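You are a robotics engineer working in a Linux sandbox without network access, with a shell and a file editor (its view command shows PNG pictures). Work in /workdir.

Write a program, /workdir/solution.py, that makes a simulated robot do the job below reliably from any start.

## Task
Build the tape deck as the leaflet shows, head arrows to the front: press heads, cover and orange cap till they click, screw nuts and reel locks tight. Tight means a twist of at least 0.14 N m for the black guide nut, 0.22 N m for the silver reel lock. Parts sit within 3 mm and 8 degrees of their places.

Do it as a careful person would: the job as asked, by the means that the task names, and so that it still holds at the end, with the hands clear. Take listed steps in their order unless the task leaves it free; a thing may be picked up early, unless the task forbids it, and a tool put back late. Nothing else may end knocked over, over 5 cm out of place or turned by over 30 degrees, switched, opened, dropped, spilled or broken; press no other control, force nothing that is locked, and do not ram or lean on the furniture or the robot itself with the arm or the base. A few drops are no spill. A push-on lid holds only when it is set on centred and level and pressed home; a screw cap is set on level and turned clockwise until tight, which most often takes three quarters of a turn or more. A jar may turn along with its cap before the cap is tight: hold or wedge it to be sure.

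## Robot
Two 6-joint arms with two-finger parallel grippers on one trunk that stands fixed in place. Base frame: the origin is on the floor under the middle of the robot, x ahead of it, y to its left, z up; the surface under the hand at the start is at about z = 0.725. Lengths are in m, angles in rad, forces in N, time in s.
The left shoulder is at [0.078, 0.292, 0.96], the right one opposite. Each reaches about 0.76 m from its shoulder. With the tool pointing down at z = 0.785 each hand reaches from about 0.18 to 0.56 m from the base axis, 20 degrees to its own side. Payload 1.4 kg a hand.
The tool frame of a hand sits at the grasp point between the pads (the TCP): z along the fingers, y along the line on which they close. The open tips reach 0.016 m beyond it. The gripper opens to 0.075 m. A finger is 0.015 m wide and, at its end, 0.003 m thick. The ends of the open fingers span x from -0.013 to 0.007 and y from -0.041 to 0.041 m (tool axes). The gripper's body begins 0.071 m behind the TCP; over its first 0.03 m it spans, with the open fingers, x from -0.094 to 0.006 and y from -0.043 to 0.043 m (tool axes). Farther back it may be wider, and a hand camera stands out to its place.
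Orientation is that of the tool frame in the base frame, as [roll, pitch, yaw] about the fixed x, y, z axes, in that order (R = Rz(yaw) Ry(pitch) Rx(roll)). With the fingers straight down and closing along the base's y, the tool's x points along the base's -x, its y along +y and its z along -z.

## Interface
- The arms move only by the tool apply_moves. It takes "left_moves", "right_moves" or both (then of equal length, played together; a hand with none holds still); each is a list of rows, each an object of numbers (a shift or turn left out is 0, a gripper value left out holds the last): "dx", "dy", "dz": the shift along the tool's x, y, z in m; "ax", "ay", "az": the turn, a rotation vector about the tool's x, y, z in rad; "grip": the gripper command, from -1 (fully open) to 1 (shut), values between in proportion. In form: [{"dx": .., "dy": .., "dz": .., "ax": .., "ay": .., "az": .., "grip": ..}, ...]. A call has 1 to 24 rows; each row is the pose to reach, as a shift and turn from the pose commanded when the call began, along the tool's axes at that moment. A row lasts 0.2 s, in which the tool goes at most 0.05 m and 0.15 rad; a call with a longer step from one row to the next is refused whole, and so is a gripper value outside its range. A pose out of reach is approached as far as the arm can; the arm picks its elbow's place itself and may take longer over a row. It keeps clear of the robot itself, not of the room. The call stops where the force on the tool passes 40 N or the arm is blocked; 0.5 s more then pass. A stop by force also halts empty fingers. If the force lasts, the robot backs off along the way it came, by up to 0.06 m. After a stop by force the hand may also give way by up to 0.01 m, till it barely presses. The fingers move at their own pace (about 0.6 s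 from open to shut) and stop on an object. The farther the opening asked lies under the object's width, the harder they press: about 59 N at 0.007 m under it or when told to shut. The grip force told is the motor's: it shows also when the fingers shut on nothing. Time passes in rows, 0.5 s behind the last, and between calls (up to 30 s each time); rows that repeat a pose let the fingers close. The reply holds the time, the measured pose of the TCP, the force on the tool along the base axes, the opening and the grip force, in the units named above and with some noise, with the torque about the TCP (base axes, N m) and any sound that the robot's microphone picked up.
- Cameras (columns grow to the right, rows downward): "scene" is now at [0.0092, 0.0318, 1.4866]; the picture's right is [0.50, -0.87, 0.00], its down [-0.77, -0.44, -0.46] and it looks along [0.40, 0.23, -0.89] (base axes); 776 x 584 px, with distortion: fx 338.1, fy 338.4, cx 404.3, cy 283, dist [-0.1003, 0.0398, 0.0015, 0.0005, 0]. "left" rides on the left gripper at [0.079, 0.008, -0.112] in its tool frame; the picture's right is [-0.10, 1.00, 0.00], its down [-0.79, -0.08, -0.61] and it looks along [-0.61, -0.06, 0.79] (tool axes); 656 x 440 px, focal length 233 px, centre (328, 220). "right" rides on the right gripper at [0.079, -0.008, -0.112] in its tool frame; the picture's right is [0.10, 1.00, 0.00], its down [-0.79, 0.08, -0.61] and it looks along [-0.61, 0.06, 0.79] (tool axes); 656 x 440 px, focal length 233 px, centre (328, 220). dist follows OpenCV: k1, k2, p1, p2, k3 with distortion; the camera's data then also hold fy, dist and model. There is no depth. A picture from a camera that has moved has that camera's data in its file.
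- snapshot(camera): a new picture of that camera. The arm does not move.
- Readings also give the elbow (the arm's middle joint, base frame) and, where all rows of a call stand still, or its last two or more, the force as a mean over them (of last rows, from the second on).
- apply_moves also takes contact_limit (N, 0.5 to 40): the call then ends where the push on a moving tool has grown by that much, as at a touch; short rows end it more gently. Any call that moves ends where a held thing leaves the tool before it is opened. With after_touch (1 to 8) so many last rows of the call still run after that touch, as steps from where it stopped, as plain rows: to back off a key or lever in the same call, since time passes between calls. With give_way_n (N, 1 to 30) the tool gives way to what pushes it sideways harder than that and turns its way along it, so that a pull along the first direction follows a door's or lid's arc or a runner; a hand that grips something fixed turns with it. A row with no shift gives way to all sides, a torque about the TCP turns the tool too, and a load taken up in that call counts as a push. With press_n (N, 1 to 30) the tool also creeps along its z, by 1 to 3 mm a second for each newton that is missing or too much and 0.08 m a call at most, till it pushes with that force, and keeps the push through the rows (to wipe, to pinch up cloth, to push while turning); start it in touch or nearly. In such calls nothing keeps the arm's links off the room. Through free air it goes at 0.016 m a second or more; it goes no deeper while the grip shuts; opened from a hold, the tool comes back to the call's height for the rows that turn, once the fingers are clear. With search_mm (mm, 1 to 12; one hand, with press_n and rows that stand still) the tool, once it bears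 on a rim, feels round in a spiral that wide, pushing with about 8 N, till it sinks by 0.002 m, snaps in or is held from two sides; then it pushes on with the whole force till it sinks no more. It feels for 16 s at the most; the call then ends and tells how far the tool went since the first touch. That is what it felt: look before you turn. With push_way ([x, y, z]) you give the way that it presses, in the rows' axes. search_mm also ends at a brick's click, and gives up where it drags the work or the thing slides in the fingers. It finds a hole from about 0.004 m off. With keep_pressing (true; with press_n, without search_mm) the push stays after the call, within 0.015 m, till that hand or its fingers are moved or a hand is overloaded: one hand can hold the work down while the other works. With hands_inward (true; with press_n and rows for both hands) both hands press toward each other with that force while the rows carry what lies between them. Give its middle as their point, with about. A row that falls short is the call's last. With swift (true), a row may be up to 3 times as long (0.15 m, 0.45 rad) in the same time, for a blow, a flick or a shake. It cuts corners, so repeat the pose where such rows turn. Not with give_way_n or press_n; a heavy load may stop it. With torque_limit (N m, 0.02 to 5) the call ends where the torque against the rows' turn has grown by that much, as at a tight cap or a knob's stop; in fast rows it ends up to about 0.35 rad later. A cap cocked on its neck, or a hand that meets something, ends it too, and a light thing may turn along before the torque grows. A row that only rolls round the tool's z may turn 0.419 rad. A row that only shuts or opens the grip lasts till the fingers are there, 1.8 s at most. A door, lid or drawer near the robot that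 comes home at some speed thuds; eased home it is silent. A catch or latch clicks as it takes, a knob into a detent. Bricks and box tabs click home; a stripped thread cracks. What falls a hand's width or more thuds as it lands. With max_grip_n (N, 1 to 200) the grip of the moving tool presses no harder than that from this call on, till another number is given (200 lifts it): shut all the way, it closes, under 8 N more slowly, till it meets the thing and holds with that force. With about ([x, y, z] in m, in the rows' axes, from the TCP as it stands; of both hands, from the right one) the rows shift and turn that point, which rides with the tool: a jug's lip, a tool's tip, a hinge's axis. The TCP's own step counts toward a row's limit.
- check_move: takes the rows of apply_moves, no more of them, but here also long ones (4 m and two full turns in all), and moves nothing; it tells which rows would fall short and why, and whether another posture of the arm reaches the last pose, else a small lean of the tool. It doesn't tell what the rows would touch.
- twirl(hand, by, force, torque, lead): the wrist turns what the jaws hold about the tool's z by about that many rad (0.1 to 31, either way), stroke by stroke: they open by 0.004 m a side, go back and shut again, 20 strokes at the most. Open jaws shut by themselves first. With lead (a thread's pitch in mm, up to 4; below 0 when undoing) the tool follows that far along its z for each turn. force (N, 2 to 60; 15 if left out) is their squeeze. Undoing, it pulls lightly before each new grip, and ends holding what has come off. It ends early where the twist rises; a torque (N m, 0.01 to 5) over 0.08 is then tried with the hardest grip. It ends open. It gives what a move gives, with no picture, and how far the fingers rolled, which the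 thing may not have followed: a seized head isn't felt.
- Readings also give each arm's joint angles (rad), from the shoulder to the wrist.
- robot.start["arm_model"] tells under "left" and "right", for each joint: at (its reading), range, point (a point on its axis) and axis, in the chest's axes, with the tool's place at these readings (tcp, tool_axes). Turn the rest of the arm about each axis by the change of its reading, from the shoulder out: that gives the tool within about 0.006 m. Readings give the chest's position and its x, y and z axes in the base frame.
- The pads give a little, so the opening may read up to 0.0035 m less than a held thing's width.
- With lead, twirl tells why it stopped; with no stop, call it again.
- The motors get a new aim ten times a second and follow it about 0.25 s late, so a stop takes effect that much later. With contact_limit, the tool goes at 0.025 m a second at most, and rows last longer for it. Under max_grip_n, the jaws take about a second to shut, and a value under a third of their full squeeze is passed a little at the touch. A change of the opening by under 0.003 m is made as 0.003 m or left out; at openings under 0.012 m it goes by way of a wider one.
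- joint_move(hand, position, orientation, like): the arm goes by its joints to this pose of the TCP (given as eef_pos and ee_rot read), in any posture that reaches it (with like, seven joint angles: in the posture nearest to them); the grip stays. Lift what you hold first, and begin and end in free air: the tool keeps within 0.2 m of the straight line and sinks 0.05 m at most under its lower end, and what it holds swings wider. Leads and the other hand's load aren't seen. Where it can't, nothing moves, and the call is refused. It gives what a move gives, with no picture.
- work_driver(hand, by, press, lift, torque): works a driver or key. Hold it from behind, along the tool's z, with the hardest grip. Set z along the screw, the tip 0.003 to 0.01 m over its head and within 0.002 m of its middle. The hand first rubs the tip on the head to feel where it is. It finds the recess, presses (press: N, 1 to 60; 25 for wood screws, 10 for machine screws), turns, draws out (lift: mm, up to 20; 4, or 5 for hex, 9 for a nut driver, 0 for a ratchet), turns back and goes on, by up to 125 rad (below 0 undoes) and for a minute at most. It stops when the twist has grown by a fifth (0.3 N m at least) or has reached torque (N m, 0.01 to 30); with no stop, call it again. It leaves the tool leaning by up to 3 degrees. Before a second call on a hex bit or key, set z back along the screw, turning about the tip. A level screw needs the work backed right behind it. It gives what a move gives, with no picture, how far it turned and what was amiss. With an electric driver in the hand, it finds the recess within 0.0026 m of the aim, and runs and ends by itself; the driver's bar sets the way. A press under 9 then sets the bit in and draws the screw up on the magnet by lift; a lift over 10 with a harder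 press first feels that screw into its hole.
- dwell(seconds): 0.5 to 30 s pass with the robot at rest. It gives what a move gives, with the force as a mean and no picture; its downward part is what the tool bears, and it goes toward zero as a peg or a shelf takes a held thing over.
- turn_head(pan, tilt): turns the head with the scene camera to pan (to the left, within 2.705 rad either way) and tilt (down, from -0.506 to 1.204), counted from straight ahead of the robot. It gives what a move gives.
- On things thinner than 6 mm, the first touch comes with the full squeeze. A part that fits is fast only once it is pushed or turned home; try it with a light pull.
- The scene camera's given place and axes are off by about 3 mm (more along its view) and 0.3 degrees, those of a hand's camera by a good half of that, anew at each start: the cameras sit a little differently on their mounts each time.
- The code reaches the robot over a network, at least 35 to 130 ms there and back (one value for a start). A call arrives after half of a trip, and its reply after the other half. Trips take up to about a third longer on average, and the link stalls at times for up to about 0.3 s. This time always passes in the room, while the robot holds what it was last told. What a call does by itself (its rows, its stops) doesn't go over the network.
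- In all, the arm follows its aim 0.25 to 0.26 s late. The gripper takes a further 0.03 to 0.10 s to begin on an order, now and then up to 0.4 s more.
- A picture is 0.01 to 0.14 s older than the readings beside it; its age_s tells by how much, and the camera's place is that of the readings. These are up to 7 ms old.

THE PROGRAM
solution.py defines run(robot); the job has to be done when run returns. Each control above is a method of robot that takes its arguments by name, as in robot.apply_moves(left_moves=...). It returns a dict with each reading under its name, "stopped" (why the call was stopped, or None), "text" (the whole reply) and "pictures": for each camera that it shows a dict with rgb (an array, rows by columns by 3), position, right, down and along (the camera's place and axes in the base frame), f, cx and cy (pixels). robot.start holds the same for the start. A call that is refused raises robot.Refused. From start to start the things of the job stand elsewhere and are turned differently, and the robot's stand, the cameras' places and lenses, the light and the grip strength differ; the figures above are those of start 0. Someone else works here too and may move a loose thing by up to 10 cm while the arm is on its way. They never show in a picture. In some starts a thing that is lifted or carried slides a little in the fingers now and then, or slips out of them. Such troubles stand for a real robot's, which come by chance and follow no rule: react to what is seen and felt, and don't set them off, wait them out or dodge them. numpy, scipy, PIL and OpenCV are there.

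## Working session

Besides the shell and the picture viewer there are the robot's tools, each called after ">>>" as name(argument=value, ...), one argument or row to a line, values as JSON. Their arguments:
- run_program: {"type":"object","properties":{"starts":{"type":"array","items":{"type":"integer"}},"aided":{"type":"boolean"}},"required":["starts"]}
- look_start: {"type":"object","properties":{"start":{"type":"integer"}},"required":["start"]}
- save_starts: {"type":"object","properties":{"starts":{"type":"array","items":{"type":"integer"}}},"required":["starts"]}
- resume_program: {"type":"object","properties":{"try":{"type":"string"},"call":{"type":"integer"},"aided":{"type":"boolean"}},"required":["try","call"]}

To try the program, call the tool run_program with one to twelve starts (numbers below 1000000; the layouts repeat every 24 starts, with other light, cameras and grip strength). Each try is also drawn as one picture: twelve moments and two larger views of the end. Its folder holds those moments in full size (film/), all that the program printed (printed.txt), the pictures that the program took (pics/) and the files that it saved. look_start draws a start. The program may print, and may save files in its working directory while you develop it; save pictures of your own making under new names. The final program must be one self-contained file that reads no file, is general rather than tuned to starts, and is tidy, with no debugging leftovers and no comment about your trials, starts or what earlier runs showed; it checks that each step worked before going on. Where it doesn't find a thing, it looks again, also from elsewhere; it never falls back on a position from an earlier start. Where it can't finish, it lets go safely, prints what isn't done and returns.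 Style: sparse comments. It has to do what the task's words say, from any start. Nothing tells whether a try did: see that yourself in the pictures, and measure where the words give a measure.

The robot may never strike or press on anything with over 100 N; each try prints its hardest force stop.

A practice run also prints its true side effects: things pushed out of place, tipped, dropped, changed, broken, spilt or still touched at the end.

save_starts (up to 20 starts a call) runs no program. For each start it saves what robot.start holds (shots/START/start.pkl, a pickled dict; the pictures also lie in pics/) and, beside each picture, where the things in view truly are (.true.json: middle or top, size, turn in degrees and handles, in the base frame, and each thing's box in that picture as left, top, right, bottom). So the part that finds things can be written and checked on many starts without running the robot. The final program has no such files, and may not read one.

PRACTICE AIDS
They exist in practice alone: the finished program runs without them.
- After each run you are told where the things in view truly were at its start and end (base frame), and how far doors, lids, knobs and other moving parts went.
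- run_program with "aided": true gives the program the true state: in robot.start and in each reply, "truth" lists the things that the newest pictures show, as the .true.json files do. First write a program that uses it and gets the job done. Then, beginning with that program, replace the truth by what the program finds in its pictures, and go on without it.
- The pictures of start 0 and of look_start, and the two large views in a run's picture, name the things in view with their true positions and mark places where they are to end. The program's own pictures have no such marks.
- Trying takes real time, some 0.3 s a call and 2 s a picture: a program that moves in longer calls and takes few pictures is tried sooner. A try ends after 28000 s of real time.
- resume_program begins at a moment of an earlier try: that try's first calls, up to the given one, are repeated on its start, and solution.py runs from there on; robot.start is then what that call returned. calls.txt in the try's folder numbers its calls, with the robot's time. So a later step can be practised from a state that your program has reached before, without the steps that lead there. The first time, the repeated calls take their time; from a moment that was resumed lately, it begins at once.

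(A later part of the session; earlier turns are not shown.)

```bash
cd /workdir && cat src/45_plan.py src/60_job.py
```

```text
# ---------------------------------------------------------------- planning

CRUISE = 880.  # the TCP's height on its way
ABOVE = 45.  # how far above its grip the hand looks at a part
HEADINGS = np.arange(0, 360, 15) * DEG
PITCHES = np.arange(-45, 51, 5) * DEG


def grasp(centre, low, heading, pitch):
    """The tool aims at the centre, with the lowest corner of its fingertips at the height low."""
    depth = (centre[2] - low - 7.5 * abs(np.sin(pitch))) / np.cos(pitch)
    return frame(centre) @ tool_turn(heading, pitch) @ frame((0, 0, depth - 16))


def grasp_axis(low, heading, pitch):
    """A grasp of something that stands on the origin."""
    return grasp((low + 6 * np.cos(pitch) + 7.5 * abs(np.sin(pitch))) * UP, low, heading, pitch)


class Hold:
    """A pose of the tool, how wide its fingers are to open there, and how awkward that is."""

    def __init__(self, pose=None, opening=0., cost=np.inf):
        self.pose, self.opening, self.cost = pose, opening, cost


class Planner:
    """Chooses holds that the arm reaches with room to spare, and from which its camera sees the work."""

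    def __init__(self, arm, view, ground, things, part=None):
        self.arm, self.view, self.ground, self.things, self.part = arm, view, ground, things, part
        self.deck, self.slack = arm.calibration.deck, 0

    def strain(self, T, rise=30.):
        q, lifted = (self.arm.calibration.reading(lift(T, height)) for height in (0, rise))
        room = min(leeway(q), leeway(lifted) + .06)
        return 3 / room + 4 * abs(q[5]) + 10 * abs(q[4]) + 3 * norm(q - self.arm.q) if room > .06 else np.inf

    def risk(self, T, opening):
        hand = (gripper(opening) + CAMERA_BOX).at(T)
        gaps = np.array([hand.at(frame(4 * UP)).clearance(self.ground), hand.clearance(self.things) + self.slack])
        return (40 / gaps).sum() if gaps.min() > 1.5 else np.inf

    def seen(self, T, points, blockers):
        return self.view.moved(T @ self.arm.calibration.lens()).shows(np.eye(4), points, blockers)

    def part_unseen(self, T):
        points = self.part.centre + self.part.kind.size.min() / 3 * circle(6)
        return 60 * (~self.seen(lift(T, ABOVE), points, self.things)).mean()

    def vantage(self, T):
        """From where to look at the part before taking it with the tool at T, if that is known; None if out of reach."""
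        if T is not None and self.part_unseen(T) <= 15:
            return lift(T, ABOVE)
        turn = tool_turn(self.arm.bearing(self.part.centre), 0) if T is None else T
        poses = [frame(self.part.centre) @ tool_turn(heading, pitch) for heading in HEADINGS for pitch in PITCHES]
        costs = [self.strain(A, ABOVE) for A in poses]
        costs = [cost + 5 * self.part_unseen(A) + self.risk(lift(A, ABOVE), 40) + 20 * norm(twist(turn, A)[3:])
                 if cost < np.inf else cost for cost, A in zip(costs, poses)]
        return lift(poses[np.argmin(costs)], ABOVE) if min(costs) < np.inf else None

    def deck_unseen(self, T):
        points = put(self.deck, DECK.edges[::4, :3])
        points = points[norm(points - T[:3, 3]) < 200]
        return 600 / (self.seen(lift(T, 20), points, gripper(25).at(lift(T, 20))).sum() + 5)

    def best(self, poses, width, blindness=None):
        best = Hold()
        for strain, T in sorted(((self.strain(T), T) for T in poses), key=lambda pair: pair[0]):
            if strain >= best.cost - 15:
                break
            strain += blindness(T) if blindness else 0
            for margin in (18, 12, 7):
                if strain + 120 / margin < best.cost - 8:
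                    cost = strain + 120 / margin + self.risk(T, width + margin)
                    if cost < best.cost:
                        best = Hold(T, width + margin, cost)
        return best

    def direct(self, step):
        """Holds that take the upright part and set it on its place."""
        kind, seat = step.kind, self.deck @ step.seat
        turns = [spin(turn) for turn in kind.turns or HEADINGS]
        sides = {0: 0}
        if kind.turns == [0]:
            sides = {90: 0, -90: 0, 0: 25, 180: 25}
        shifts = {(0, 0, 0): 0, (0, 0, 4): 20, (3.5, 0, 7): 80}
        grips = [(abs(pitch) / DEG + sides[side] + shifts[shift], spin(side * DEG) @ frame(shift) @ grasp_axis(kind.tips, 0, pitch))
                 for pitch in PITCHES[PITCHES > -.3] for shift in shifts for side in sides
                 if kind.tips + shift[2] < kind.size[2] - 3]
        best = np.inf, None, None
        for extra, grip in sorted(grips, key=lambda pair: pair[0]):
            if extra + 60 < best[0]:
                width = self.part.width(self.part.pose @ grip)
                take = self.best([self.part.pose @ turn @ grip for turn in turns], width, self.part_unseen)
                if extra + take.cost + 30 < best[0]:
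                    place = self.best([seat @ turn @ grip for turn in turns], width, self.deck_unseen)
                    if extra + take.cost + place.cost < best[0]:
                        best = extra + take.cost + place.cost, take, place
        return best[1:]

    def free_spots(self):
        """Poses on the table where a part can be set down."""
        spots = corners((270, 300), np.arange(-200, 201, 50), [TABLE_Z]) + self.arm.linkage.base * (0, 1, 0)
        room = np.array([self.things.distance(spot[None] + 12 * UP) for spot in spots])
        return [spin(heading, spot) for spot in spots[room > min(75, .8 * room.max())] for heading in HEADINGS[::2]]

    def free_spot(self, pitch, width):
        grip = grasp_axis(2, 0, np.clip(pitch, *PITCHES[[0, -1]]))
        return self.best([spot @ grip for spot in self.free_spots()], width)

    def transfer(self, grips, targets):
        """The best holds that take the cover with one of the grips and set it down in one of the poses."""
        best = np.inf, None, None
        for grip in grips:
            width = self.part.width(self.part.pose @ grip)
            takes = [self.part.pose @ spin(turn) @ grip for turn in COVER.turns]
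            take = self.best([T for T in takes if T[2, 2] < -.5 and abs(T[2, 1]) < .87], width, self.part_unseen)
            if take.cost < best[0]:
                place = self.best([T @ grip for T in targets], width)
                if take.cost + place.cost < best[0]:
                    best = take.cost + place.cost, take, place
        return best[1:]

    def wedge(self, cover, blindness=None):
        """The usual hold on a cover that leans on its legs; the lower finger slides along the ground to get under it."""
        hold = self.best([lift(cover @ grasp_axis(COVER.tips, heading, 0), 12) for heading in (0, np.pi)], 38, blindness)
        return hold if hold.pose is None else Hold(lift(hold.pose, -12), 54, hold.cost)

    def stand_cover_up(self):
        take = self.wedge(self.part.pose, self.part_unseen)
        if take.pose is None or tilt_of(self.part.pose) > 62 * DEG:
            return None, None
        return take, self.free_spot(0, 38)

    def lean_cover(self):
        """Holds that pinch the cover's upper edge and lean it on its legs."""
        grips = [inv(rolled(90)) @ grasp(np.array([along, -22, 14]), 6, heading, pitch)
                 for along in (0, -18, 18) for heading in (0, np.pi) for pitch in PITCHES[PITCHES > -.4][::2]]
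        targets = [spot @ resting(COVER, rolled(47), np.zeros(3)) for spot in self.free_spots()]
        return self.transfer(grips, sorted(targets, key=lambda T: self.wedge(T).cost)[:len(targets) // 4])

    def roll_cover_over(self):
        """Holds that take the overturned cover by a leg and lay it on its side."""
        grips = [rolled(180) @ grasp(np.array([49, 0, -5]), -13, heading, pitch)
                 for heading in (-np.pi / 2, np.pi / 2) for pitch in PITCHES[[0, 2, -4, -2]]]
        targets = [spot @ resting(COVER, rolled(roll), np.zeros(3)) for spot in self.free_spots() for roll in (-90, 90)]
        return self.transfer(grips, targets) if tilt_of(self.part.pose) > 110 * DEG else (None, None)

    def by_table(self):
        """Holds that take the part and set it down on the table, more upright than it was."""
        part, axis = self.part, self.part.pose[:3, 2]
        tilt = tilt_of(part.pose)
        if np.sin(tilt) > .3:
            headings = np.arctan2(axis[1], axis[0]) + HEADINGS[::6]
        else:
            headings = yaw_of(part.pose) + HEADINGS[::6 if part.kind.turns else 1]
        wanted = np.pi / 2 if tilt > 150 * DEG else 0
        toppling = np.arctan2(*part.kind.size[[0, 2]])
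        spots = [self.free_spot(pitch, part.kind.size[0]) for pitch in PITCHES]
        best = np.inf, None, None
        for heading in headings:
            for pitch in PITCHES:
                for raised in (0, 4, 8):
                    low = max(part.low + 1.5, part.centre[2] - 13) + raised
                    T = grasp(part.centre + max(0, low + 8 - part.centre[2]) * UP, low, heading, pitch)
                    tilts = np.array([tilt_of(tool_turn(0, then) @ inv(T) @ part.pose) for then in PITCHES])
                    misses = np.minimum(tilts, np.pi - tilts) if part.kind.reversible else np.abs(tilts - wanted)
                    costs = 300 * np.minimum(misses / toppling, 1) ** 2 + [spot.cost for spot in spots] + 8 * raised
                    if costs.min() + 25 < best[0] and part.width(T) < 55 and low < part.centre[2] + 3:
                        take = self.best([T], part.width(T), self.part_unseen)
                        if costs.min() + take.cost < best[0]:
                            best = costs.min() + take.cost, take, spots[costs.argmin()]
        return best[1:]

    def holds(self, step):
        """Where to take the part, where to put it, and whether that is its place; None if there is no way."""
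        part, tilt = self.part, tilt_of(self.part.pose) / DEG
        ways = [] if part.kind.large else [self.by_table]
        if part.kind is COVER:
            ways = [self.stand_cover_up, self.lean_cover, self.roll_cover_over]
        for self.slack in (0, 3, 6):
            take, place = self.direct(step) if tilt < (38 if part.kind.large else 10) else (None, None)
            if take and part.upright and self.seen(take.pose, part.centre[None], self.things).all():
                return take, place, True
            if take:
                return take, self.free_spot(pitch_of(inv(part.pose) @ take.pose), part.width(take.pose)), False
            for way in ways:
                take, place = way()
                if take:
                    return take, place, False

    def overlook(self, step):
        """From where to look at a step's place."""
        foot = lift(self.deck @ step.seat, ABOVE)[:3, 3]
        poses = [frame(foot) @ grasp_axis(step.kind.tips, heading, pitch)
                 for heading in HEADINGS[::2] for pitch in PITCHES[PITCHES >= 0][::2]]
        return self.best(poses, step.kind.size[:2].min(), self.deck_unseen)

    def free_headings(self, foot, low, pitch, opening):
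        """The longest run of headings, counter-clockwise, through which the hand can turn about an upright axis."""
        runs = [[]]
        for heading in self.arm.bearing(foot) + np.arange(-130, 131, 10) * DEG:
            T = frame(foot) @ grasp_axis(low, heading, pitch)
            if self.strain(T, 0) + self.risk(T, opening) < 80:
                runs[-1].append(heading)
            else:
                runs.append([])
        return max(runs, key=len)

    def lookouts(self, middle):
        for point in corners((250, 360, 470, 580), middle[1] + np.arange(-450, 451, 75), [CRUISE]):
            for turn in (-1.2, -.6, 0, .6, 1.2):
                for pitch in (0, .25, .5, .7):
                    T = frame(point) @ tool_turn(self.arm.bearing(point) + turn, pitch)
                    if self.strain(T, 0) + self.risk(T, 75) < 45:
                        yield T
                        break


# ---------------------------------------------------------------- the job

ATTEMPTS = 6
PECKS = [(0, 0), (0, 0), (1.2, 0), (-1.2, 0), (0, 1.2), (0, -1.2)]
HOVER = 6.  # how far over its pin a part is lined up
PRESENT = .27  # the score from which a part counts as seen on its pin
SPARE_TORQUE = .2  # the joints' friction shows in the torque reading, so that has to pass the leaflet's by this much


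class Job(Workplace):
    def __init__(self, robot):
        super().__init__(robot)
        self.clicked = None

    def holds(self, width):
        return -4.5 < self.arm.opening - width < 2

    def choose(self, step):
        if not any(part.kind is step.kind for part in self.loose()):
            self.survey([step.kind], self.lost.get(step.kind, self.arm.pose[:3, 3]))
        parts = [part for part in self.loose() if part.kind is step.kind]
        if not parts:
            raise Setback("it is not to be found")
        return min(parts, key=lambda part: norm(part.centre - self.seat(step)[:3, 3]) - 500 * (part.score > GOOD))

    def approach(self, step):
        """Brings the open hand above a part of the step's kind; gives the part, and where to take and put it."""
        part, looks = None, 0
        for _ in range(24):
            if part is None:
                part, looks = self.choose(step), 0
            planner = self.planner(part)
            plan = planner.holds(step)
            vantage = planner.vantage(plan[0].pose if plan else None)
            if vantage is None or looks > (4 if plan else 0):
                self.give_up(part)
                part = None
                continue
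            way = twist(self.arm.pose, vantage)
            if looks and norm(way[:3]) < 20 + 10 * (looks - 1) and norm(way[3:]) < .4 + .2 * (looks - 1):
                return part, *plan
            self.arm.jaws = plan[0].opening if plan else 40
            self.arm.travel(vantage, CRUISE)
            self.arm.glide(vantage)
            self.go()
            self.arm.learn()
            part, looks = self.inspect(part), looks + 1
        raise Setback("none is found that can be taken")

    def find_between_fingers(self, part, guess):
        """The part as the last picture shows it, unless the deck hides it."""
        if not self.view.shows(np.eye(4), part.centre[None], self.fixtures()).all():
            return part
        blockers = self.hand() + self.fixtures()
        part = refine(self.view, guess, blockers, self.footing(part)[2] - guess.low)
        if self.view.rate(part.kind.shape, part.pose[None], blockers)[1][0] < .3:
            raise Setback("it is not between the fingers")
        return part

    def straddle(self, part, take, touch):
        """Brings the open fingers round the part; a touch on the ground first tells their height."""
        arm, grip = self.arm, frame(-part.centre) @ take.pose
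        tips = fingertips(take.pose, take.opening)
        ground = self.ground().top(tips).max()
        lowered = gripper(take.opening).at(lift(take.pose, ground - tips[:, 2].min()))
        touch = touch and not part.kind.large and lowered.clearance(self.planner(part).things) > 3
        for k in range(4):
            wanted = frame(part.centre) @ grip
            arm.line(backed(wanted, 24), 12)
            arm.glide(backed(wanted, 24))
            if touch:
                part, touch = self.find_between_fingers(part, Part(part.kind, self.feel(ground) @ part.pose)), False
                continue
            arm.sink(24, 6, backed)
            self.look()
            if tips[:, 2].min() < part.low - 3 and part.kind.large:
                break
            arm.learn()
            part = self.find_between_fingers(part, part)
            miss = twist(arm.pose, frame(part.centre) @ grip)[:3] @ spin(heading_of(grip))[:3, :3]
            if (np.abs(miss - (0, 0, .4)) < (2.2, 3, 1.6 + .3 * k)).all():
                break
        return part

    def pick(self, part, take):
        """Shuts the fingers on the part, again if they have come too high or too low on it, and lifts it."""
        arm, grip = self.arm, frame(-part.centre) @ take.pose
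        clear = max(fingertips(take.pose, take.opening)[:, 2].min() - part.low, 0)
        arm.jaws = take.opening
        arm.line(lift(take.pose, ABOVE))
        for k in range(4):
            part = self.straddle(part, Hold(frame(part.centre) @ grip, take.opening), k == 0)
            arm.fingers(0)
            self.go(max_grip_n=200)
            tips = fingertips(arm.pose, arm.opening)[:, 2].min() - part.low
            if self.holds(part.width(arm.pose)) and min(clear, 3.5) - 2.3 < tips < clear + 3.5:
                break
            arm.fingers(take.opening)
        else:
            raise Setback("the fingers do not get a good hold of it")
        self.forget(part)
        centred = frame((inv(grip)[1, 3] - put(inv(arm.pose), part.centre)[1]) * arm.pose[:3, 1]) @ part.pose
        self.held = Part(part.kind, inv(self.camera) @ centred)
        self.taken = self.held.pose
        self.look()
        self.watch_load((1.5, .6, .5))
        self.taken = self.held.pose
        arm.line(lift(arm.goal, 25), 10)

    def release(self, opening):
        arm, self.held = self.arm, None
        arm.fingers(opening)
        if abs(arm.goal[2, 1]) > .3:
            arm.line(arm.goal @ frame(-28 * UP), 7)
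        arm.line(lift(arm.goal, np.clip(CRUISE + 30 - arm.goal[2, 3], 0, ABOVE)), 10)
        arm.wait(2)
        self.go()

    def set_down(self, place):
        """Lowers the held part on to the table and lets go."""
        arm = self.arm
        if place.pose is None:
            raise Setback("there is no room to set it down")
        part = Part(self.held.kind, place.pose @ inv(arm.pose) @ self.load.pose)
        above = lift(place.pose, 25 + max(TABLE_Z - part.low, -1.5))
        arm.travel(lift(above, 20), CRUISE + 20)
        arm.glide(above)
        self.look()
        arm.learn()
        arm.glide(above)
        arm.sink(28.5, 4)
        self.go()
        part = self.load
        self.release(place.opening)
        self.lost[part.kind] = part.centre
        self.sightings.append(Part(part.kind, lift(part.pose, TABLE_Z - part.low), .7))

    def fetch(self, step):
        """Takes the step's part so that it can be set on its place, and gives the hold for that."""
        for _ in range(5):
            part, take, place, direct = self.approach(step)
            self.pick(part, take)
            if direct:
                return place
            self.set_down(place)
        raise Setback("it does not come to stand upright")

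    def line_up(self, step, turn, aside, shifts):
        """Steers the held part over its pin by sight."""
        arm, reach = self.arm, step.kind.radius if step.kind.turns else 0

        def wanted():
            return frame(aside) @ self.seat(step) @ spin(turn, (0, 0, step.pin + HOVER))

        for k in range(6):
            arm.glide(wanted() @ inv(self.load.pose) @ arm.pose)
            self.look()
            arm.learn()
            self.watch_load(shifts)
            miss = twist(self.load.pose, wanted())
            if norm(miss[:2]) + reach * abs(miss[5]) < (.45 if step.fixing == "click" else .7) + .08 * k and miss[2] < 3:
                break

    def depth(self, step):
        """How far the held part is on its pin."""
        return step.pin - self.offset(step)[2]

    def aim_at_depth(self, step, depth, pace):
        """Aims straight up or down, at where the held part would be so far on its pin."""
        arm = self.arm
        arm.line(lift(arm.goal, arm.pose[2, 3] - arm.goal[2, 3] + self.depth(step) - depth), pace)

    def peck(self, step):
        self.arm.sink((7 if step.fixing else 10) - self.depth(step), 2.5)
        self.go()
        return self.depth(step)

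    def click_home(self, step):
        """Presses harder and harder; tells whether the part has clicked."""
        arm = self.arm
        arm.heard = ""
        for force in (21, 27, 32):
            arm.press(self.load.centre, force)
            stopped = arm.go()
            if "snap" in arm.heard:
                self.clicked = step
                return True
            if stopped or force > 25 and self.depth(step) < 1.5:
                break
        return False

    def start_thread(self, step):
        """Turns the part as far as the hand can go; tells whether it then holds against a light pull."""
        arm, foot = self.arm, self.seat(step)[:3, 3]
        headings = self.planner().free_headings(foot, step.kind.tips + 4, pitch_of(arm.pose), step.kind.size[0])
        span = np.clip(-arm.turn_to(headings[0]), 0, 3.3) if headings else 0
        arm.arc(foot, -span * UP, .14)
        self.aim_at_depth(step, -18, 4)
        arm.wait()
        self.go()
        if self.depth(step) > -7:
            arm.line(lift(arm.goal, -18), 9)
            return True
        arm.arc(foot, span * UP, .14)
        self.go()
        return False

    def lower(self, step):
        """Takes the part down its pin; tells whether it has come to its seat."""
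        self.arm.sink(self.arm.goal[2, 3] - self.arm.pose[2, 3] + self.offset(step)[2] + 4, 5)
        self.go()
        if self.offset(step)[2] > 3:
            self.arm.press(self.load.centre, 8)
            self.go()
        return self.offset(step)[2] < 3.5

    def set_on(self, step, place):
        """Gets the held part on to its pin: lowered to its seat, clicked home, or started on its thread."""
        arm, kind = self.arm, step.kind
        turn = yaw_of(inv(self.seat(step)) @ place.pose @ inv(arm.pose) @ self.load.pose)
        if kind.turns:
            turn = min(kind.turns, key=lambda other: abs(wrap(other - turn)))
        for _ in range(2):
            arm.travel(lift(self.seat(step) @ spin(turn), 58 - step.seat[2, 3]) @ inv(self.load.pose) @ arm.pose, CRUISE)
            arm.wait(2)
            if self.look():
                break
            self.orient()
        shifts = (.6, .4, .6)
        self.watch_load(shifts)
        self.aim_at_depth(step, -HOVER - 8, 12)
        for aside in PECKS:
            self.line_up(step, turn, put(spin(heading_of(arm.pose)), (*aside, 0)), shifts)
            depth = self.peck(step)
            rested = inv(self.camera) @ lift(self.load.pose, depth)
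            if step.fixing is None:
                if depth > 5.5 and self.lower(step):
                    return
            elif depth > -2.5 and (self.click_home if step.fixing == "click" else self.start_thread)(step):
                return
            self.aim_at_depth(step, -HOVER - 6, 8)
            arm.settle()
            if -7 < depth < 5.5:
                self.held.pose, self.taken, shifts = rested, rested, (1.5, .5, .2)
        self.go()
        raise Setback("it does not go on")

    def tighten(self, step, foot):
        """Twists the part in growing steps; tells whether it has come to bear well over the leaflet's torque."""
        for turn in np.arange(1.5, 6, .6) * DEG:
            self.arm.arc(foot, -turn * UP, turn / 2.5)
            if self.arm.go(max_grip_n=200):
                break
            if self.arm.torque[2] > step.torque + SPARE_TORQUE:
                return True
        return False

    def regrip(self, foot, heading, pitch, opening):
        """Lets go of a part on its thread, and takes it again from this heading."""
        arm = self.arm
        arm.fingers(opening)
        arm.settle()
        back = arm.turn_to(heading)
        arm.line(frame(foot) @ grasp_axis(4, heading - back, pitch), 8)
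        arm.arc(foot, back * UP, .28)
        self.go(swift=True)
        arm.shake()
        arm.fingers(0)
        self.go(max_grip_n=25)

    def screw(self, step):
        arm, self.held, width = self.arm, None, step.kind.size[0]
        planner, foot, opening = self.planner(), self.seat(step)[:3, 3], width + 22
        runs = {pitch: planner.free_headings(foot, 4, pitch, opening) for pitch in PITCHES[PITCHES >= 0]}
        pitch = max(runs, key=lambda pitch: min(len(runs[pitch]), 20) - 6 * pitch)
        if len(runs[pitch]) < 4:
            raise Setback("there is no room to turn it")
        headings = runs[pitch][max(0, len(runs[pitch]) - 20) // 2:][:20]
        span, stiff = headings[-1] - headings[0], False
        for _ in range(int(10 * 2 * np.pi / span)):
            self.regrip(foot, headings[-1], pitch, opening)
            if not self.holds(width):
                raise Setback("it has come off its thread")
            if stiff and self.tighten(step, foot):
                return self.release(opening)
            arm.goal = lift(arm.goal, -3)
            arm.arc(foot, -span * UP, .14)
            stiff = arm.go(torque_limit=.12, max_grip_n=25) or arm.torque[2] > .2
        raise Setback("it does not get tight")

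    def finish(self, step):
        """Looks at the step's pin, and tells whether its part is there for good; one that sits amiss counts as loose."""
        self.look()
        part, kind = self.sitting(step), step.kind
        if part.score < PRESENT:
            return False
        if step.fixing == "screw":
            self.screw(step)
            return True
        miss = twist(self.seat(step), part.pose)
        askew = min(abs(wrap(miss[5] - turn)) for turn in kind.turns) if kind.turns else 0
        if miss[2] < 3.5 and askew < 8 * DEG and (step.fixing is None or self.clicked is step):
            return True
        self.sightings.append(Part(kind, part.pose))
        return False

    def mount(self, step):
        self.clicked = None
        place = self.fetch(step)
        self.set_on(step, place)
        if step.fixing == "screw":
            return self.screw(step)
        self.release(place.opening)
        if not self.finish(step):
            self.lost[step.kind] = self.seat(step)[:3, 3]
            raise Setback("it does not sit on its place")

    def recover(self, step):
        """Gets the hand clear; what it still holds stays on its pin, or else goes on the table."""
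        arm = self.arm
        arm.rows, arm.last, arm.goal = [], arm.linkage.angles(arm.aim), arm.pose
        holding = self.held and self.holds(self.load.width(arm.pose))
        if holding and (self.depth(step) < 0 or norm(self.offset(step)[:2]) > 4):
            return self.set_down(self.planner().free_spot(pitch_of(arm.pose), arm.opening))
        if self.held:
            self.lost[step.kind] = self.load.centre
        self.release(arm.jaws or min(arm.opening + 15, 75))

    def resume(self, step):
        """After a setback: gets clear, and tells whether the step could be finished with a part already on its pin."""
        self.recover(step)
        overlook = self.planner().overlook(step)
        if overlook.pose is None:
            return False
        self.arm.jaws = overlook.opening
        self.arm.travel(overlook.pose, CRUISE)
        self.arm.wait(2)
        return self.finish(step)

    def carry_out(self, step):
        for attempt in range(ATTEMPTS):
            try:
                if not (attempt and self.resume(step)):
                    self.mount(step)
                return
            except Setback as setback:
                print(f"{step.kind.name}: {setback}")
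        raise Setback(f"the {step.kind.name} has failed {ATTEMPTS} times")

    def build(self):
        self.orient()
        self.feel_deck()
        self.survey(KINDS)
        while self.todo:
            self.carry_out(self.todo[0])
            self.tick_off()

    def withdraw(self):
        if self.arm:
            if self.todo:
                self.recover(self.todo[0])
            self.arm.park()
            self.go()


def run(robot):
    job = Job(robot)
    for stage in (job.build, job.withdraw):
        try:
            stage()
        except (Setback, robot.Refused) as trouble:
            print(f"Stopped: {trouble}")
    print("Not done: " + ", ".join(step.kind.name for step in job.todo) if job.todo else "The deck is built.")
```

```bash
cd /workdir && cat src/40_arm.py
```

```text
# ---------------------------------------------------------------- arm

DOWN = frame(turn=(0, np.pi, 0))
LINKS = np.array([(0, 0, 0), (20, 0, 0), (0, 0, 264), (245, 0, 60), (0, 0, -74), (0, 0, 0)], float)
AXES = np.eye(3)[[2, 1, 1, 1, 0, 2]]
WRIST = np.array([-44, 0, -166.3])
LOWEST = np.array([-2.5, -1.5, -1.33, -3.1, -1.5, -2.06])
HIGHEST = np.array([2.5, 2.05, 1.48, -.035, 1.5, 2.06])
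STIFFNESS = np.array([80, 80, 80, 10, 10, 10]) * 1e3
FRICTION = np.array([.2, .45, .6, .45, .3, .2]) * DEG  # how far a joint lags before it slides
FLEX = np.array([.1, .17, .08, .09, .09, .09])  # give beyond the motor, for each unit of lag under load
SHAKE = np.array([.2, .24, -.4, .4, .4, .4]) * DEG
RUN_UP = 2 * FRICTION + np.array([.35, .6, .6, .6, .5, .5]) * DEG


def tool_turn(heading, pitch):
    """Fingers down, then leaning towards the heading; they close across it."""
    return spin(heading) @ frame(turn=(0, -pitch, 0)) @ DOWN


def heading_of(tool):
    return np.arctan2(-tool[0, 1], tool[1, 1])


def pitch_of(tool):
    return np.arcsin(tool[:3, 2] @ spin(heading_of(tool))[:3, 0])


def backed(tool, distance):
    """The tool raised by so much between the planes of its pads."""
    way = UP - tool[2, 1] * tool[:3, 1]
    return frame(distance * way / norm(way)) @ tool


class Linkage:
    def __init__(self, side):
        self.base = np.array([60., 300. if side == "left" else -300., 960.])

    def joints(self, q):
        T, frames = frame(self.base), []
        for link, axis, angle in zip(LINKS, AXES, q):
            T = T @ frame(link, axis * angle)
            frames.append(T)
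        return frames

    def forward(self, q):
        return self.joints(q)[-1] @ frame(WRIST) @ DOWN

    def jacobian(self, q, point):
        frames = np.array(self.joints(q))
        axes = np.einsum("nij,nj->ni", frames[:, :3, :3], AXES)
        return np.c_[np.cross(axes, point - frames[:, :3, 3]), axes].T

    def angles(self, T):
        R = T[:3, :3] @ DOWN[:3, :3]
        wrist = T[:3, 3] - R @ WRIST - self.base
        turn = np.arctan2(wrist[1], wrist[0])
        R = spin(-turn)[:3, :3] @ R
        pitch = np.arctan2(R[0, 2], R[2, 2])
        out = norm(wrist[:2]) - LINKS[1, 0] - LINKS[4, 2] * np.sin(pitch)
        up = wrist[2] - LINKS[4, 2] * np.cos(pitch)
        upper, fore = norm(LINKS[2:4])
        bend = np.arccos(np.clip((out ** 2 + up ** 2 - upper ** 2 - fore ** 2) / (2 * upper * fore), -1, 1))
        shoulder = np.arctan2(out, up) - np.arctan2(fore * np.sin(bend), upper + fore * np.cos(bend))
        elbow = bend - np.arctan2(LINKS[3, 0], LINKS[3, 2])
        return np.array([turn, shoulder, elbow, pitch - shoulder - elbow, -np.arcsin(R[1, 2]),
                         np.arctan2(R[1, 0], R[1, 1])])


def leeway(q):
    """How far the joints are from their limits; a straight elbow counts sooner."""
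    return min((q - LOWEST - (0, 0, .25, 0, 0, 0)).min(), (HIGHEST - q).min())


class Calibration:
    """Kalman filter for what lies between the motors' readings and the true poses of the hand and the deck."""
    OFFSET, PLAY, SHIFT, MOUNT, DECK = slice(0, 6), slice(6, 12), slice(12, 15), slice(15, 21), slice(21, 27)
    PLAY_SIZE = np.array([.2, .08, .08, .15, .2, .2]) * DEG

    def __init__(self, linkage, mount):
        self.linkage, self.mount = linkage, mount
        self.deck = np.eye(4)
        self.x = np.zeros(27)
        self.forget()

    def forget(self):
        self.P = np.diag(np.r_[np.array([1.2, 1.2, 1.2, 2.5, 2.5, 2.5]) * DEG, self.PLAY_SIZE, [7] * 3,
                               1.3, 1.3, 2, [.2 * DEG] * 3, .5, .5, 1.2, np.array([.6, .6, .2]) * DEG] ** 2)

    def error(self):
        return self.x[self.OFFSET] + self.x[self.PLAY]

    def tool(self, q):
        return frame(self.x[self.SHIFT]) @ self.linkage.forward(q + self.error())

    def lens(self):
        return self.mount @ frame(*self.x[self.MOUNT].reshape(2, 3))

    def camera(self, q):
        return self.tool(q) @ self.lens()

    def reading(self, T):
        return self.linkage.angles(frame(-self.x[self.SHIFT]) @ T) - self.error()

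    def moved(self, travel):
        keep = np.ones(27)
        keep[self.PLAY] = np.exp(-norm(travel) / .3)
        keep[6] *= np.exp(-abs(travel[0]) / .02)
        self.x *= keep
        self.P *= np.outer(keep, keep)
        self.P[self.PLAY, self.PLAY] += np.diag(self.PLAY_SIZE ** 2 * (1 - keep[self.PLAY] ** 2))

    def sensitivity(self, q):
        """How the deck would seem to move in the picture with each unknown."""
        camera, origin = self.camera(q), self.deck[:3, 3]
        R = camera[:3, :3]
        joints = self.linkage.jacobian(q + self.error(), origin - self.x[self.SHIFT])
        mount = np.block([[R, np.cross(R.T, origin - camera[:3, 3]).T], [np.zeros((3, 3)), R]])
        return np.c_[-joints, -joints, -np.eye(6)[:, :3], -mount, np.eye(6)]

    def doubt(self, q):
        H = self.sensitivity(q)
        return H @ self.P @ H.T + spread(.1, .02)

    def correct(self, change):
        self.x += change
        self.deck = nudge(self.deck, self.x[self.DECK])
        self.x[self.DECK] = 0

    def saw(self, q, fit):
        doubt = self.doubt(q)
        gain = self.P @ self.sensitivity(q).T @ np.linalg.inv(doubt)
        self.P -= gain @ (doubt - fit.doubt) @ gain.T
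        self.correct(gain @ twist(self.deck, fit.pose))

    def touched(self, q, point, height, on_deck):
        row = np.zeros(27)
        if on_deck:
            row[self.DECK] = -np.r_[UP, np.cross(point - self.deck[:3, 3], UP)]
        row[self.OFFSET] = row[self.PLAY] = self.linkage.jacobian(q + self.error(), point - self.x[self.SHIFT])[2]
        row[self.SHIFT] = UP
        gain = self.P @ row / (row @ self.P @ row + .3 ** 2)
        self.P -= np.outer(gain, row @ self.P)
        self.correct(gain * (height - point[2]))


class Arm:
    """Moves are queued as joint readings, and sent by go()."""

    def __init__(self, robot, side):
        self.robot, self.side = robot, side
        self.linkage = Linkage(side)
        self.aim = self.read_pose(robot.start)
        self.q = self.last = self.linkage.angles(self.aim)
        self.calibration = Calibration(self.linkage, inv(self.aim) @ lens_pose(robot.start["pictures"][side]))
        self.rows, self.heard, self.gain = [], "", 1.
        self.lead, self.glides = None, 0
        self.adrift = False  # a stop leaves the robot's own aim known only roughly
        self.read(robot.start)
        self.goal, self.jaws = self.pose, self.opening

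    def read_pose(self, reply):
        turn = Rotation.from_euler("xyz", reply[self.side + "_ee_rot"])
        return frame(np.array(reply[self.side + "_eef_pos"]) * 1e3, turn.as_rotvec())

    def sense(self, T):
        q = self.linkage.angles(T)
        lag = self.linkage.angles(self.aim) - q
        q = q - FLEX * (lag - lag.clip(-FRICTION, FRICTION))
        self.calibration.moved(q - self.q)
        self.q = q

    def read(self, reply):
        """Takes in a reply; tells why its move ended early, if it did."""
        stopped = reply.get("stopped") or next((key for key in reply if "out of reach" in key), None)
        if stopped:
            self.aim, self.adrift = self.read_pose(reply), True
        self.sense(self.read_pose(reply))
        self.opening, self.posture = reply[self.side + "_finger_gap"] * 1e3, list(reply[self.side + "_joint angles"])
        self.force = np.array(reply[self.side + "_contact_force"])
        self.torque = np.array(reply[self.side + "_ft_torque"])
        self.heard += str(reply.get("heard") or "")
        return stopped

    @property
    def pose(self):
        return self.calibration.tool(self.q)

    def bearing(self, point):
        return np.arctan2(*(point - self.linkage.base)[1::-1])

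    def turn_to(self, heading):
        """The turn from the hand's heading to this one, the way round that the wrist can go."""
        ahead = self.bearing(self.goal[:3, 3])
        return wrap(heading - ahead) - wrap(heading_of(self.goal) - ahead)

    def solve(self, T):
        """Joint readings for the pose; the tool leans outwards as far as it must."""
        axis = spin(self.bearing(T[:3, 3]))[:3, 1]
        for lean in np.arange(0, 70, 1.) * DEG:
            q = self.calibration.reading(swing(T, T[:3, 3], -lean * axis))
            if leeway(q) > 0:
                return q
        raise Setback("a pose is out of reach")

    def queue(self, q):
        self.last = np.clip(q, LOWEST + (0, 0, .06, 0, 0, 0), HIGHEST - .005)
        self.rows.append((self.last, self.jaws))

    def wait(self, rows=1):
        for _ in range(rows):
            self.queue(self.last)

    def fingers(self, opening):
        self.jaws = opening
        self.wait()

    def shake(self):
        """A dying wiggle, which leaves the joints in the middle of their friction."""
        q = self.last
        for share in (1, -1, .7, -.5, .3, 0):
            self.queue(q + share * SHAKE)

    def settle(self):
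        """In free air, after a stop: tells the robot its aim afresh."""
        if self.adrift and not self.go():
            aim = self.linkage.forward(self.last)
            try:
                reply = self.robot.joint_move(hand=self.side, position=(aim[:3, 3] / 1e3).tolist(), like=self.posture,
                                              orientation=Rotation.from_matrix(aim[:3, :3]).as_euler("xyz").tolist())
            except self.robot.Refused:
                return
            self.aim, self.adrift = aim, False
            self.read(reply)

    def line(self, T, pace=30):
        step = twist(self.goal, T)
        n = int(max(norm(step[:3]) / pace, norm(step[3:]) / .13)) + 1
        for k in range(1, n + 1):
            self.queue(self.solve(nudge(self.goal, step * k / n)))
        self.goal = T

    def glide(self, T):
        """Comes down to the pose with a run-up, so that each joint lags as it did before and as it will further down."""
        q = self.solve(T)
        way = q - self.solve(lift(T, -8))
        way = np.where(way < -1e-6, -1, 1) * np.maximum(np.abs(way), RUN_UP)
        if self.lead is None:
            self.lead = -np.sign(way) * FRICTION
        for share in (1, 1, .6, .3, .1, 0, 0):
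            self.queue(q + self.lead + share * way)
        self.goal = T

    def learn(self):
        """After a glide through free air: notes how far the aim has to lead the joints."""
        self.goal, self.glides = self.pose, self.glides + 1
        self.lead = self.lead + (self.last - self.q - self.lead) / min(self.glides, 3)

    def sink(self, depth, pace, way=lift):
        """Goes on down after a glide."""
        for step in np.linspace(0, depth, int(abs(depth) / pace) + 2)[1:]:
            self.queue(self.solve(way(self.goal, -step)) + self.lead)
        self.goal = way(self.goal, -depth)
        self.wait()

    def arc(self, centre, turn, pace):
        n = int(norm(turn) / pace) + 1
        for k in range(1, n + 1):
            self.queue(self.solve(swing(self.goal, centre, turn * k / n)))
        self.goal = swing(self.goal, centre, turn)

    def rise(self, height):
        if self.goal[2, 3] < height - 1:
            self.line(lift(self.goal, height - self.goal[2, 3]))

    def travel(self, T, height):
        """Up to the height, across by the joints, and down to the pose."""
        self.lead, self.glides = None, 0
        self.rise(height)
        self.settle()
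        end = lift(T, max(0, height - T[2, 3]))
        a, b = self.last, self.solve(end)
        n = int(max(np.abs(b - a).max() / .125, norm(twist(self.goal, end)[3:]) / .125,
                    norm(end[:3, 3] - self.goal[:3, 3]) / 40)) + 1
        for k in range(1, n + 1):
            A = self.calibration.tool(a + (b - a) * k / n)
            self.queue(self.solve(lift(A, max(0, height - A[2, 3]))))
        self.goal = end
        self.line(T)

    def press(self, point, force):
        """Bears straight down on the point with this force (N), and eases off again."""
        give = force * (1 + FLEX) * self.linkage.jacobian(self.q, point)[2] / STIFFNESS
        for share in (.3, .6, .85, 1, 1, 1, .7, .4, .2, .05):
            self.queue(self.q - share * give)
        self.goal = self.pose

    def go(self, **options):
        """Sends the queued rows; tells why the arm stopped early, if it did."""
        pending, self.rows = self.rows, []
        limit = np.array([50, .15]) * (3 if options.get("swift") else 1)
        while pending:
            rows, origin, before = [], inv(self.aim), np.zeros(6)
            while pending and len(rows) < 24:
                q, jaws = pending[0]
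                T = self.linkage.forward(q)
                if (norm(twist(self.aim, T).reshape(2, 3)) > .95 * limit).any():
                    pending.insert(0, ((self.linkage.angles(self.aim) + q) / 2, jaws))
                    continue
                row = twist(np.eye(4), origin @ T)
                if (norm((row - before).reshape(2, 3)) > .99 * limit).any():
                    break
                pending.pop(0)
                self.aim, before = T, row
                rows.append(dict(zip(("dx", "dy", "dz", "ax", "ay", "az"), (row / ([1e3] * 3 + [1] * 3)).tolist()),
                                 grip=float(np.clip(1 - jaws / 37.5, -1, 1))))
            stopped = self.read(self.robot.apply_moves(**{self.side + "_moves": rows}, **options))
            if stopped:
                self.last, self.goal = self.q, self.pose
                return stopped

    def park(self):
        self.rise(940)
        self.queue(np.array([1.3 if self.side == "left" else -1.3, -.2, 0, -.5, 0, 0]))
        self.goal = self.calibration.tool(self.last)

    def snapshot(self):
        picture = self.robot.snapshot(camera=self.side)["pictures"][self.side]
        self.sense(lens_pose(picture) @ inv(self.calibration.mount))
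        return View(picture, self.calibration.camera(self.q), self.gain)
```

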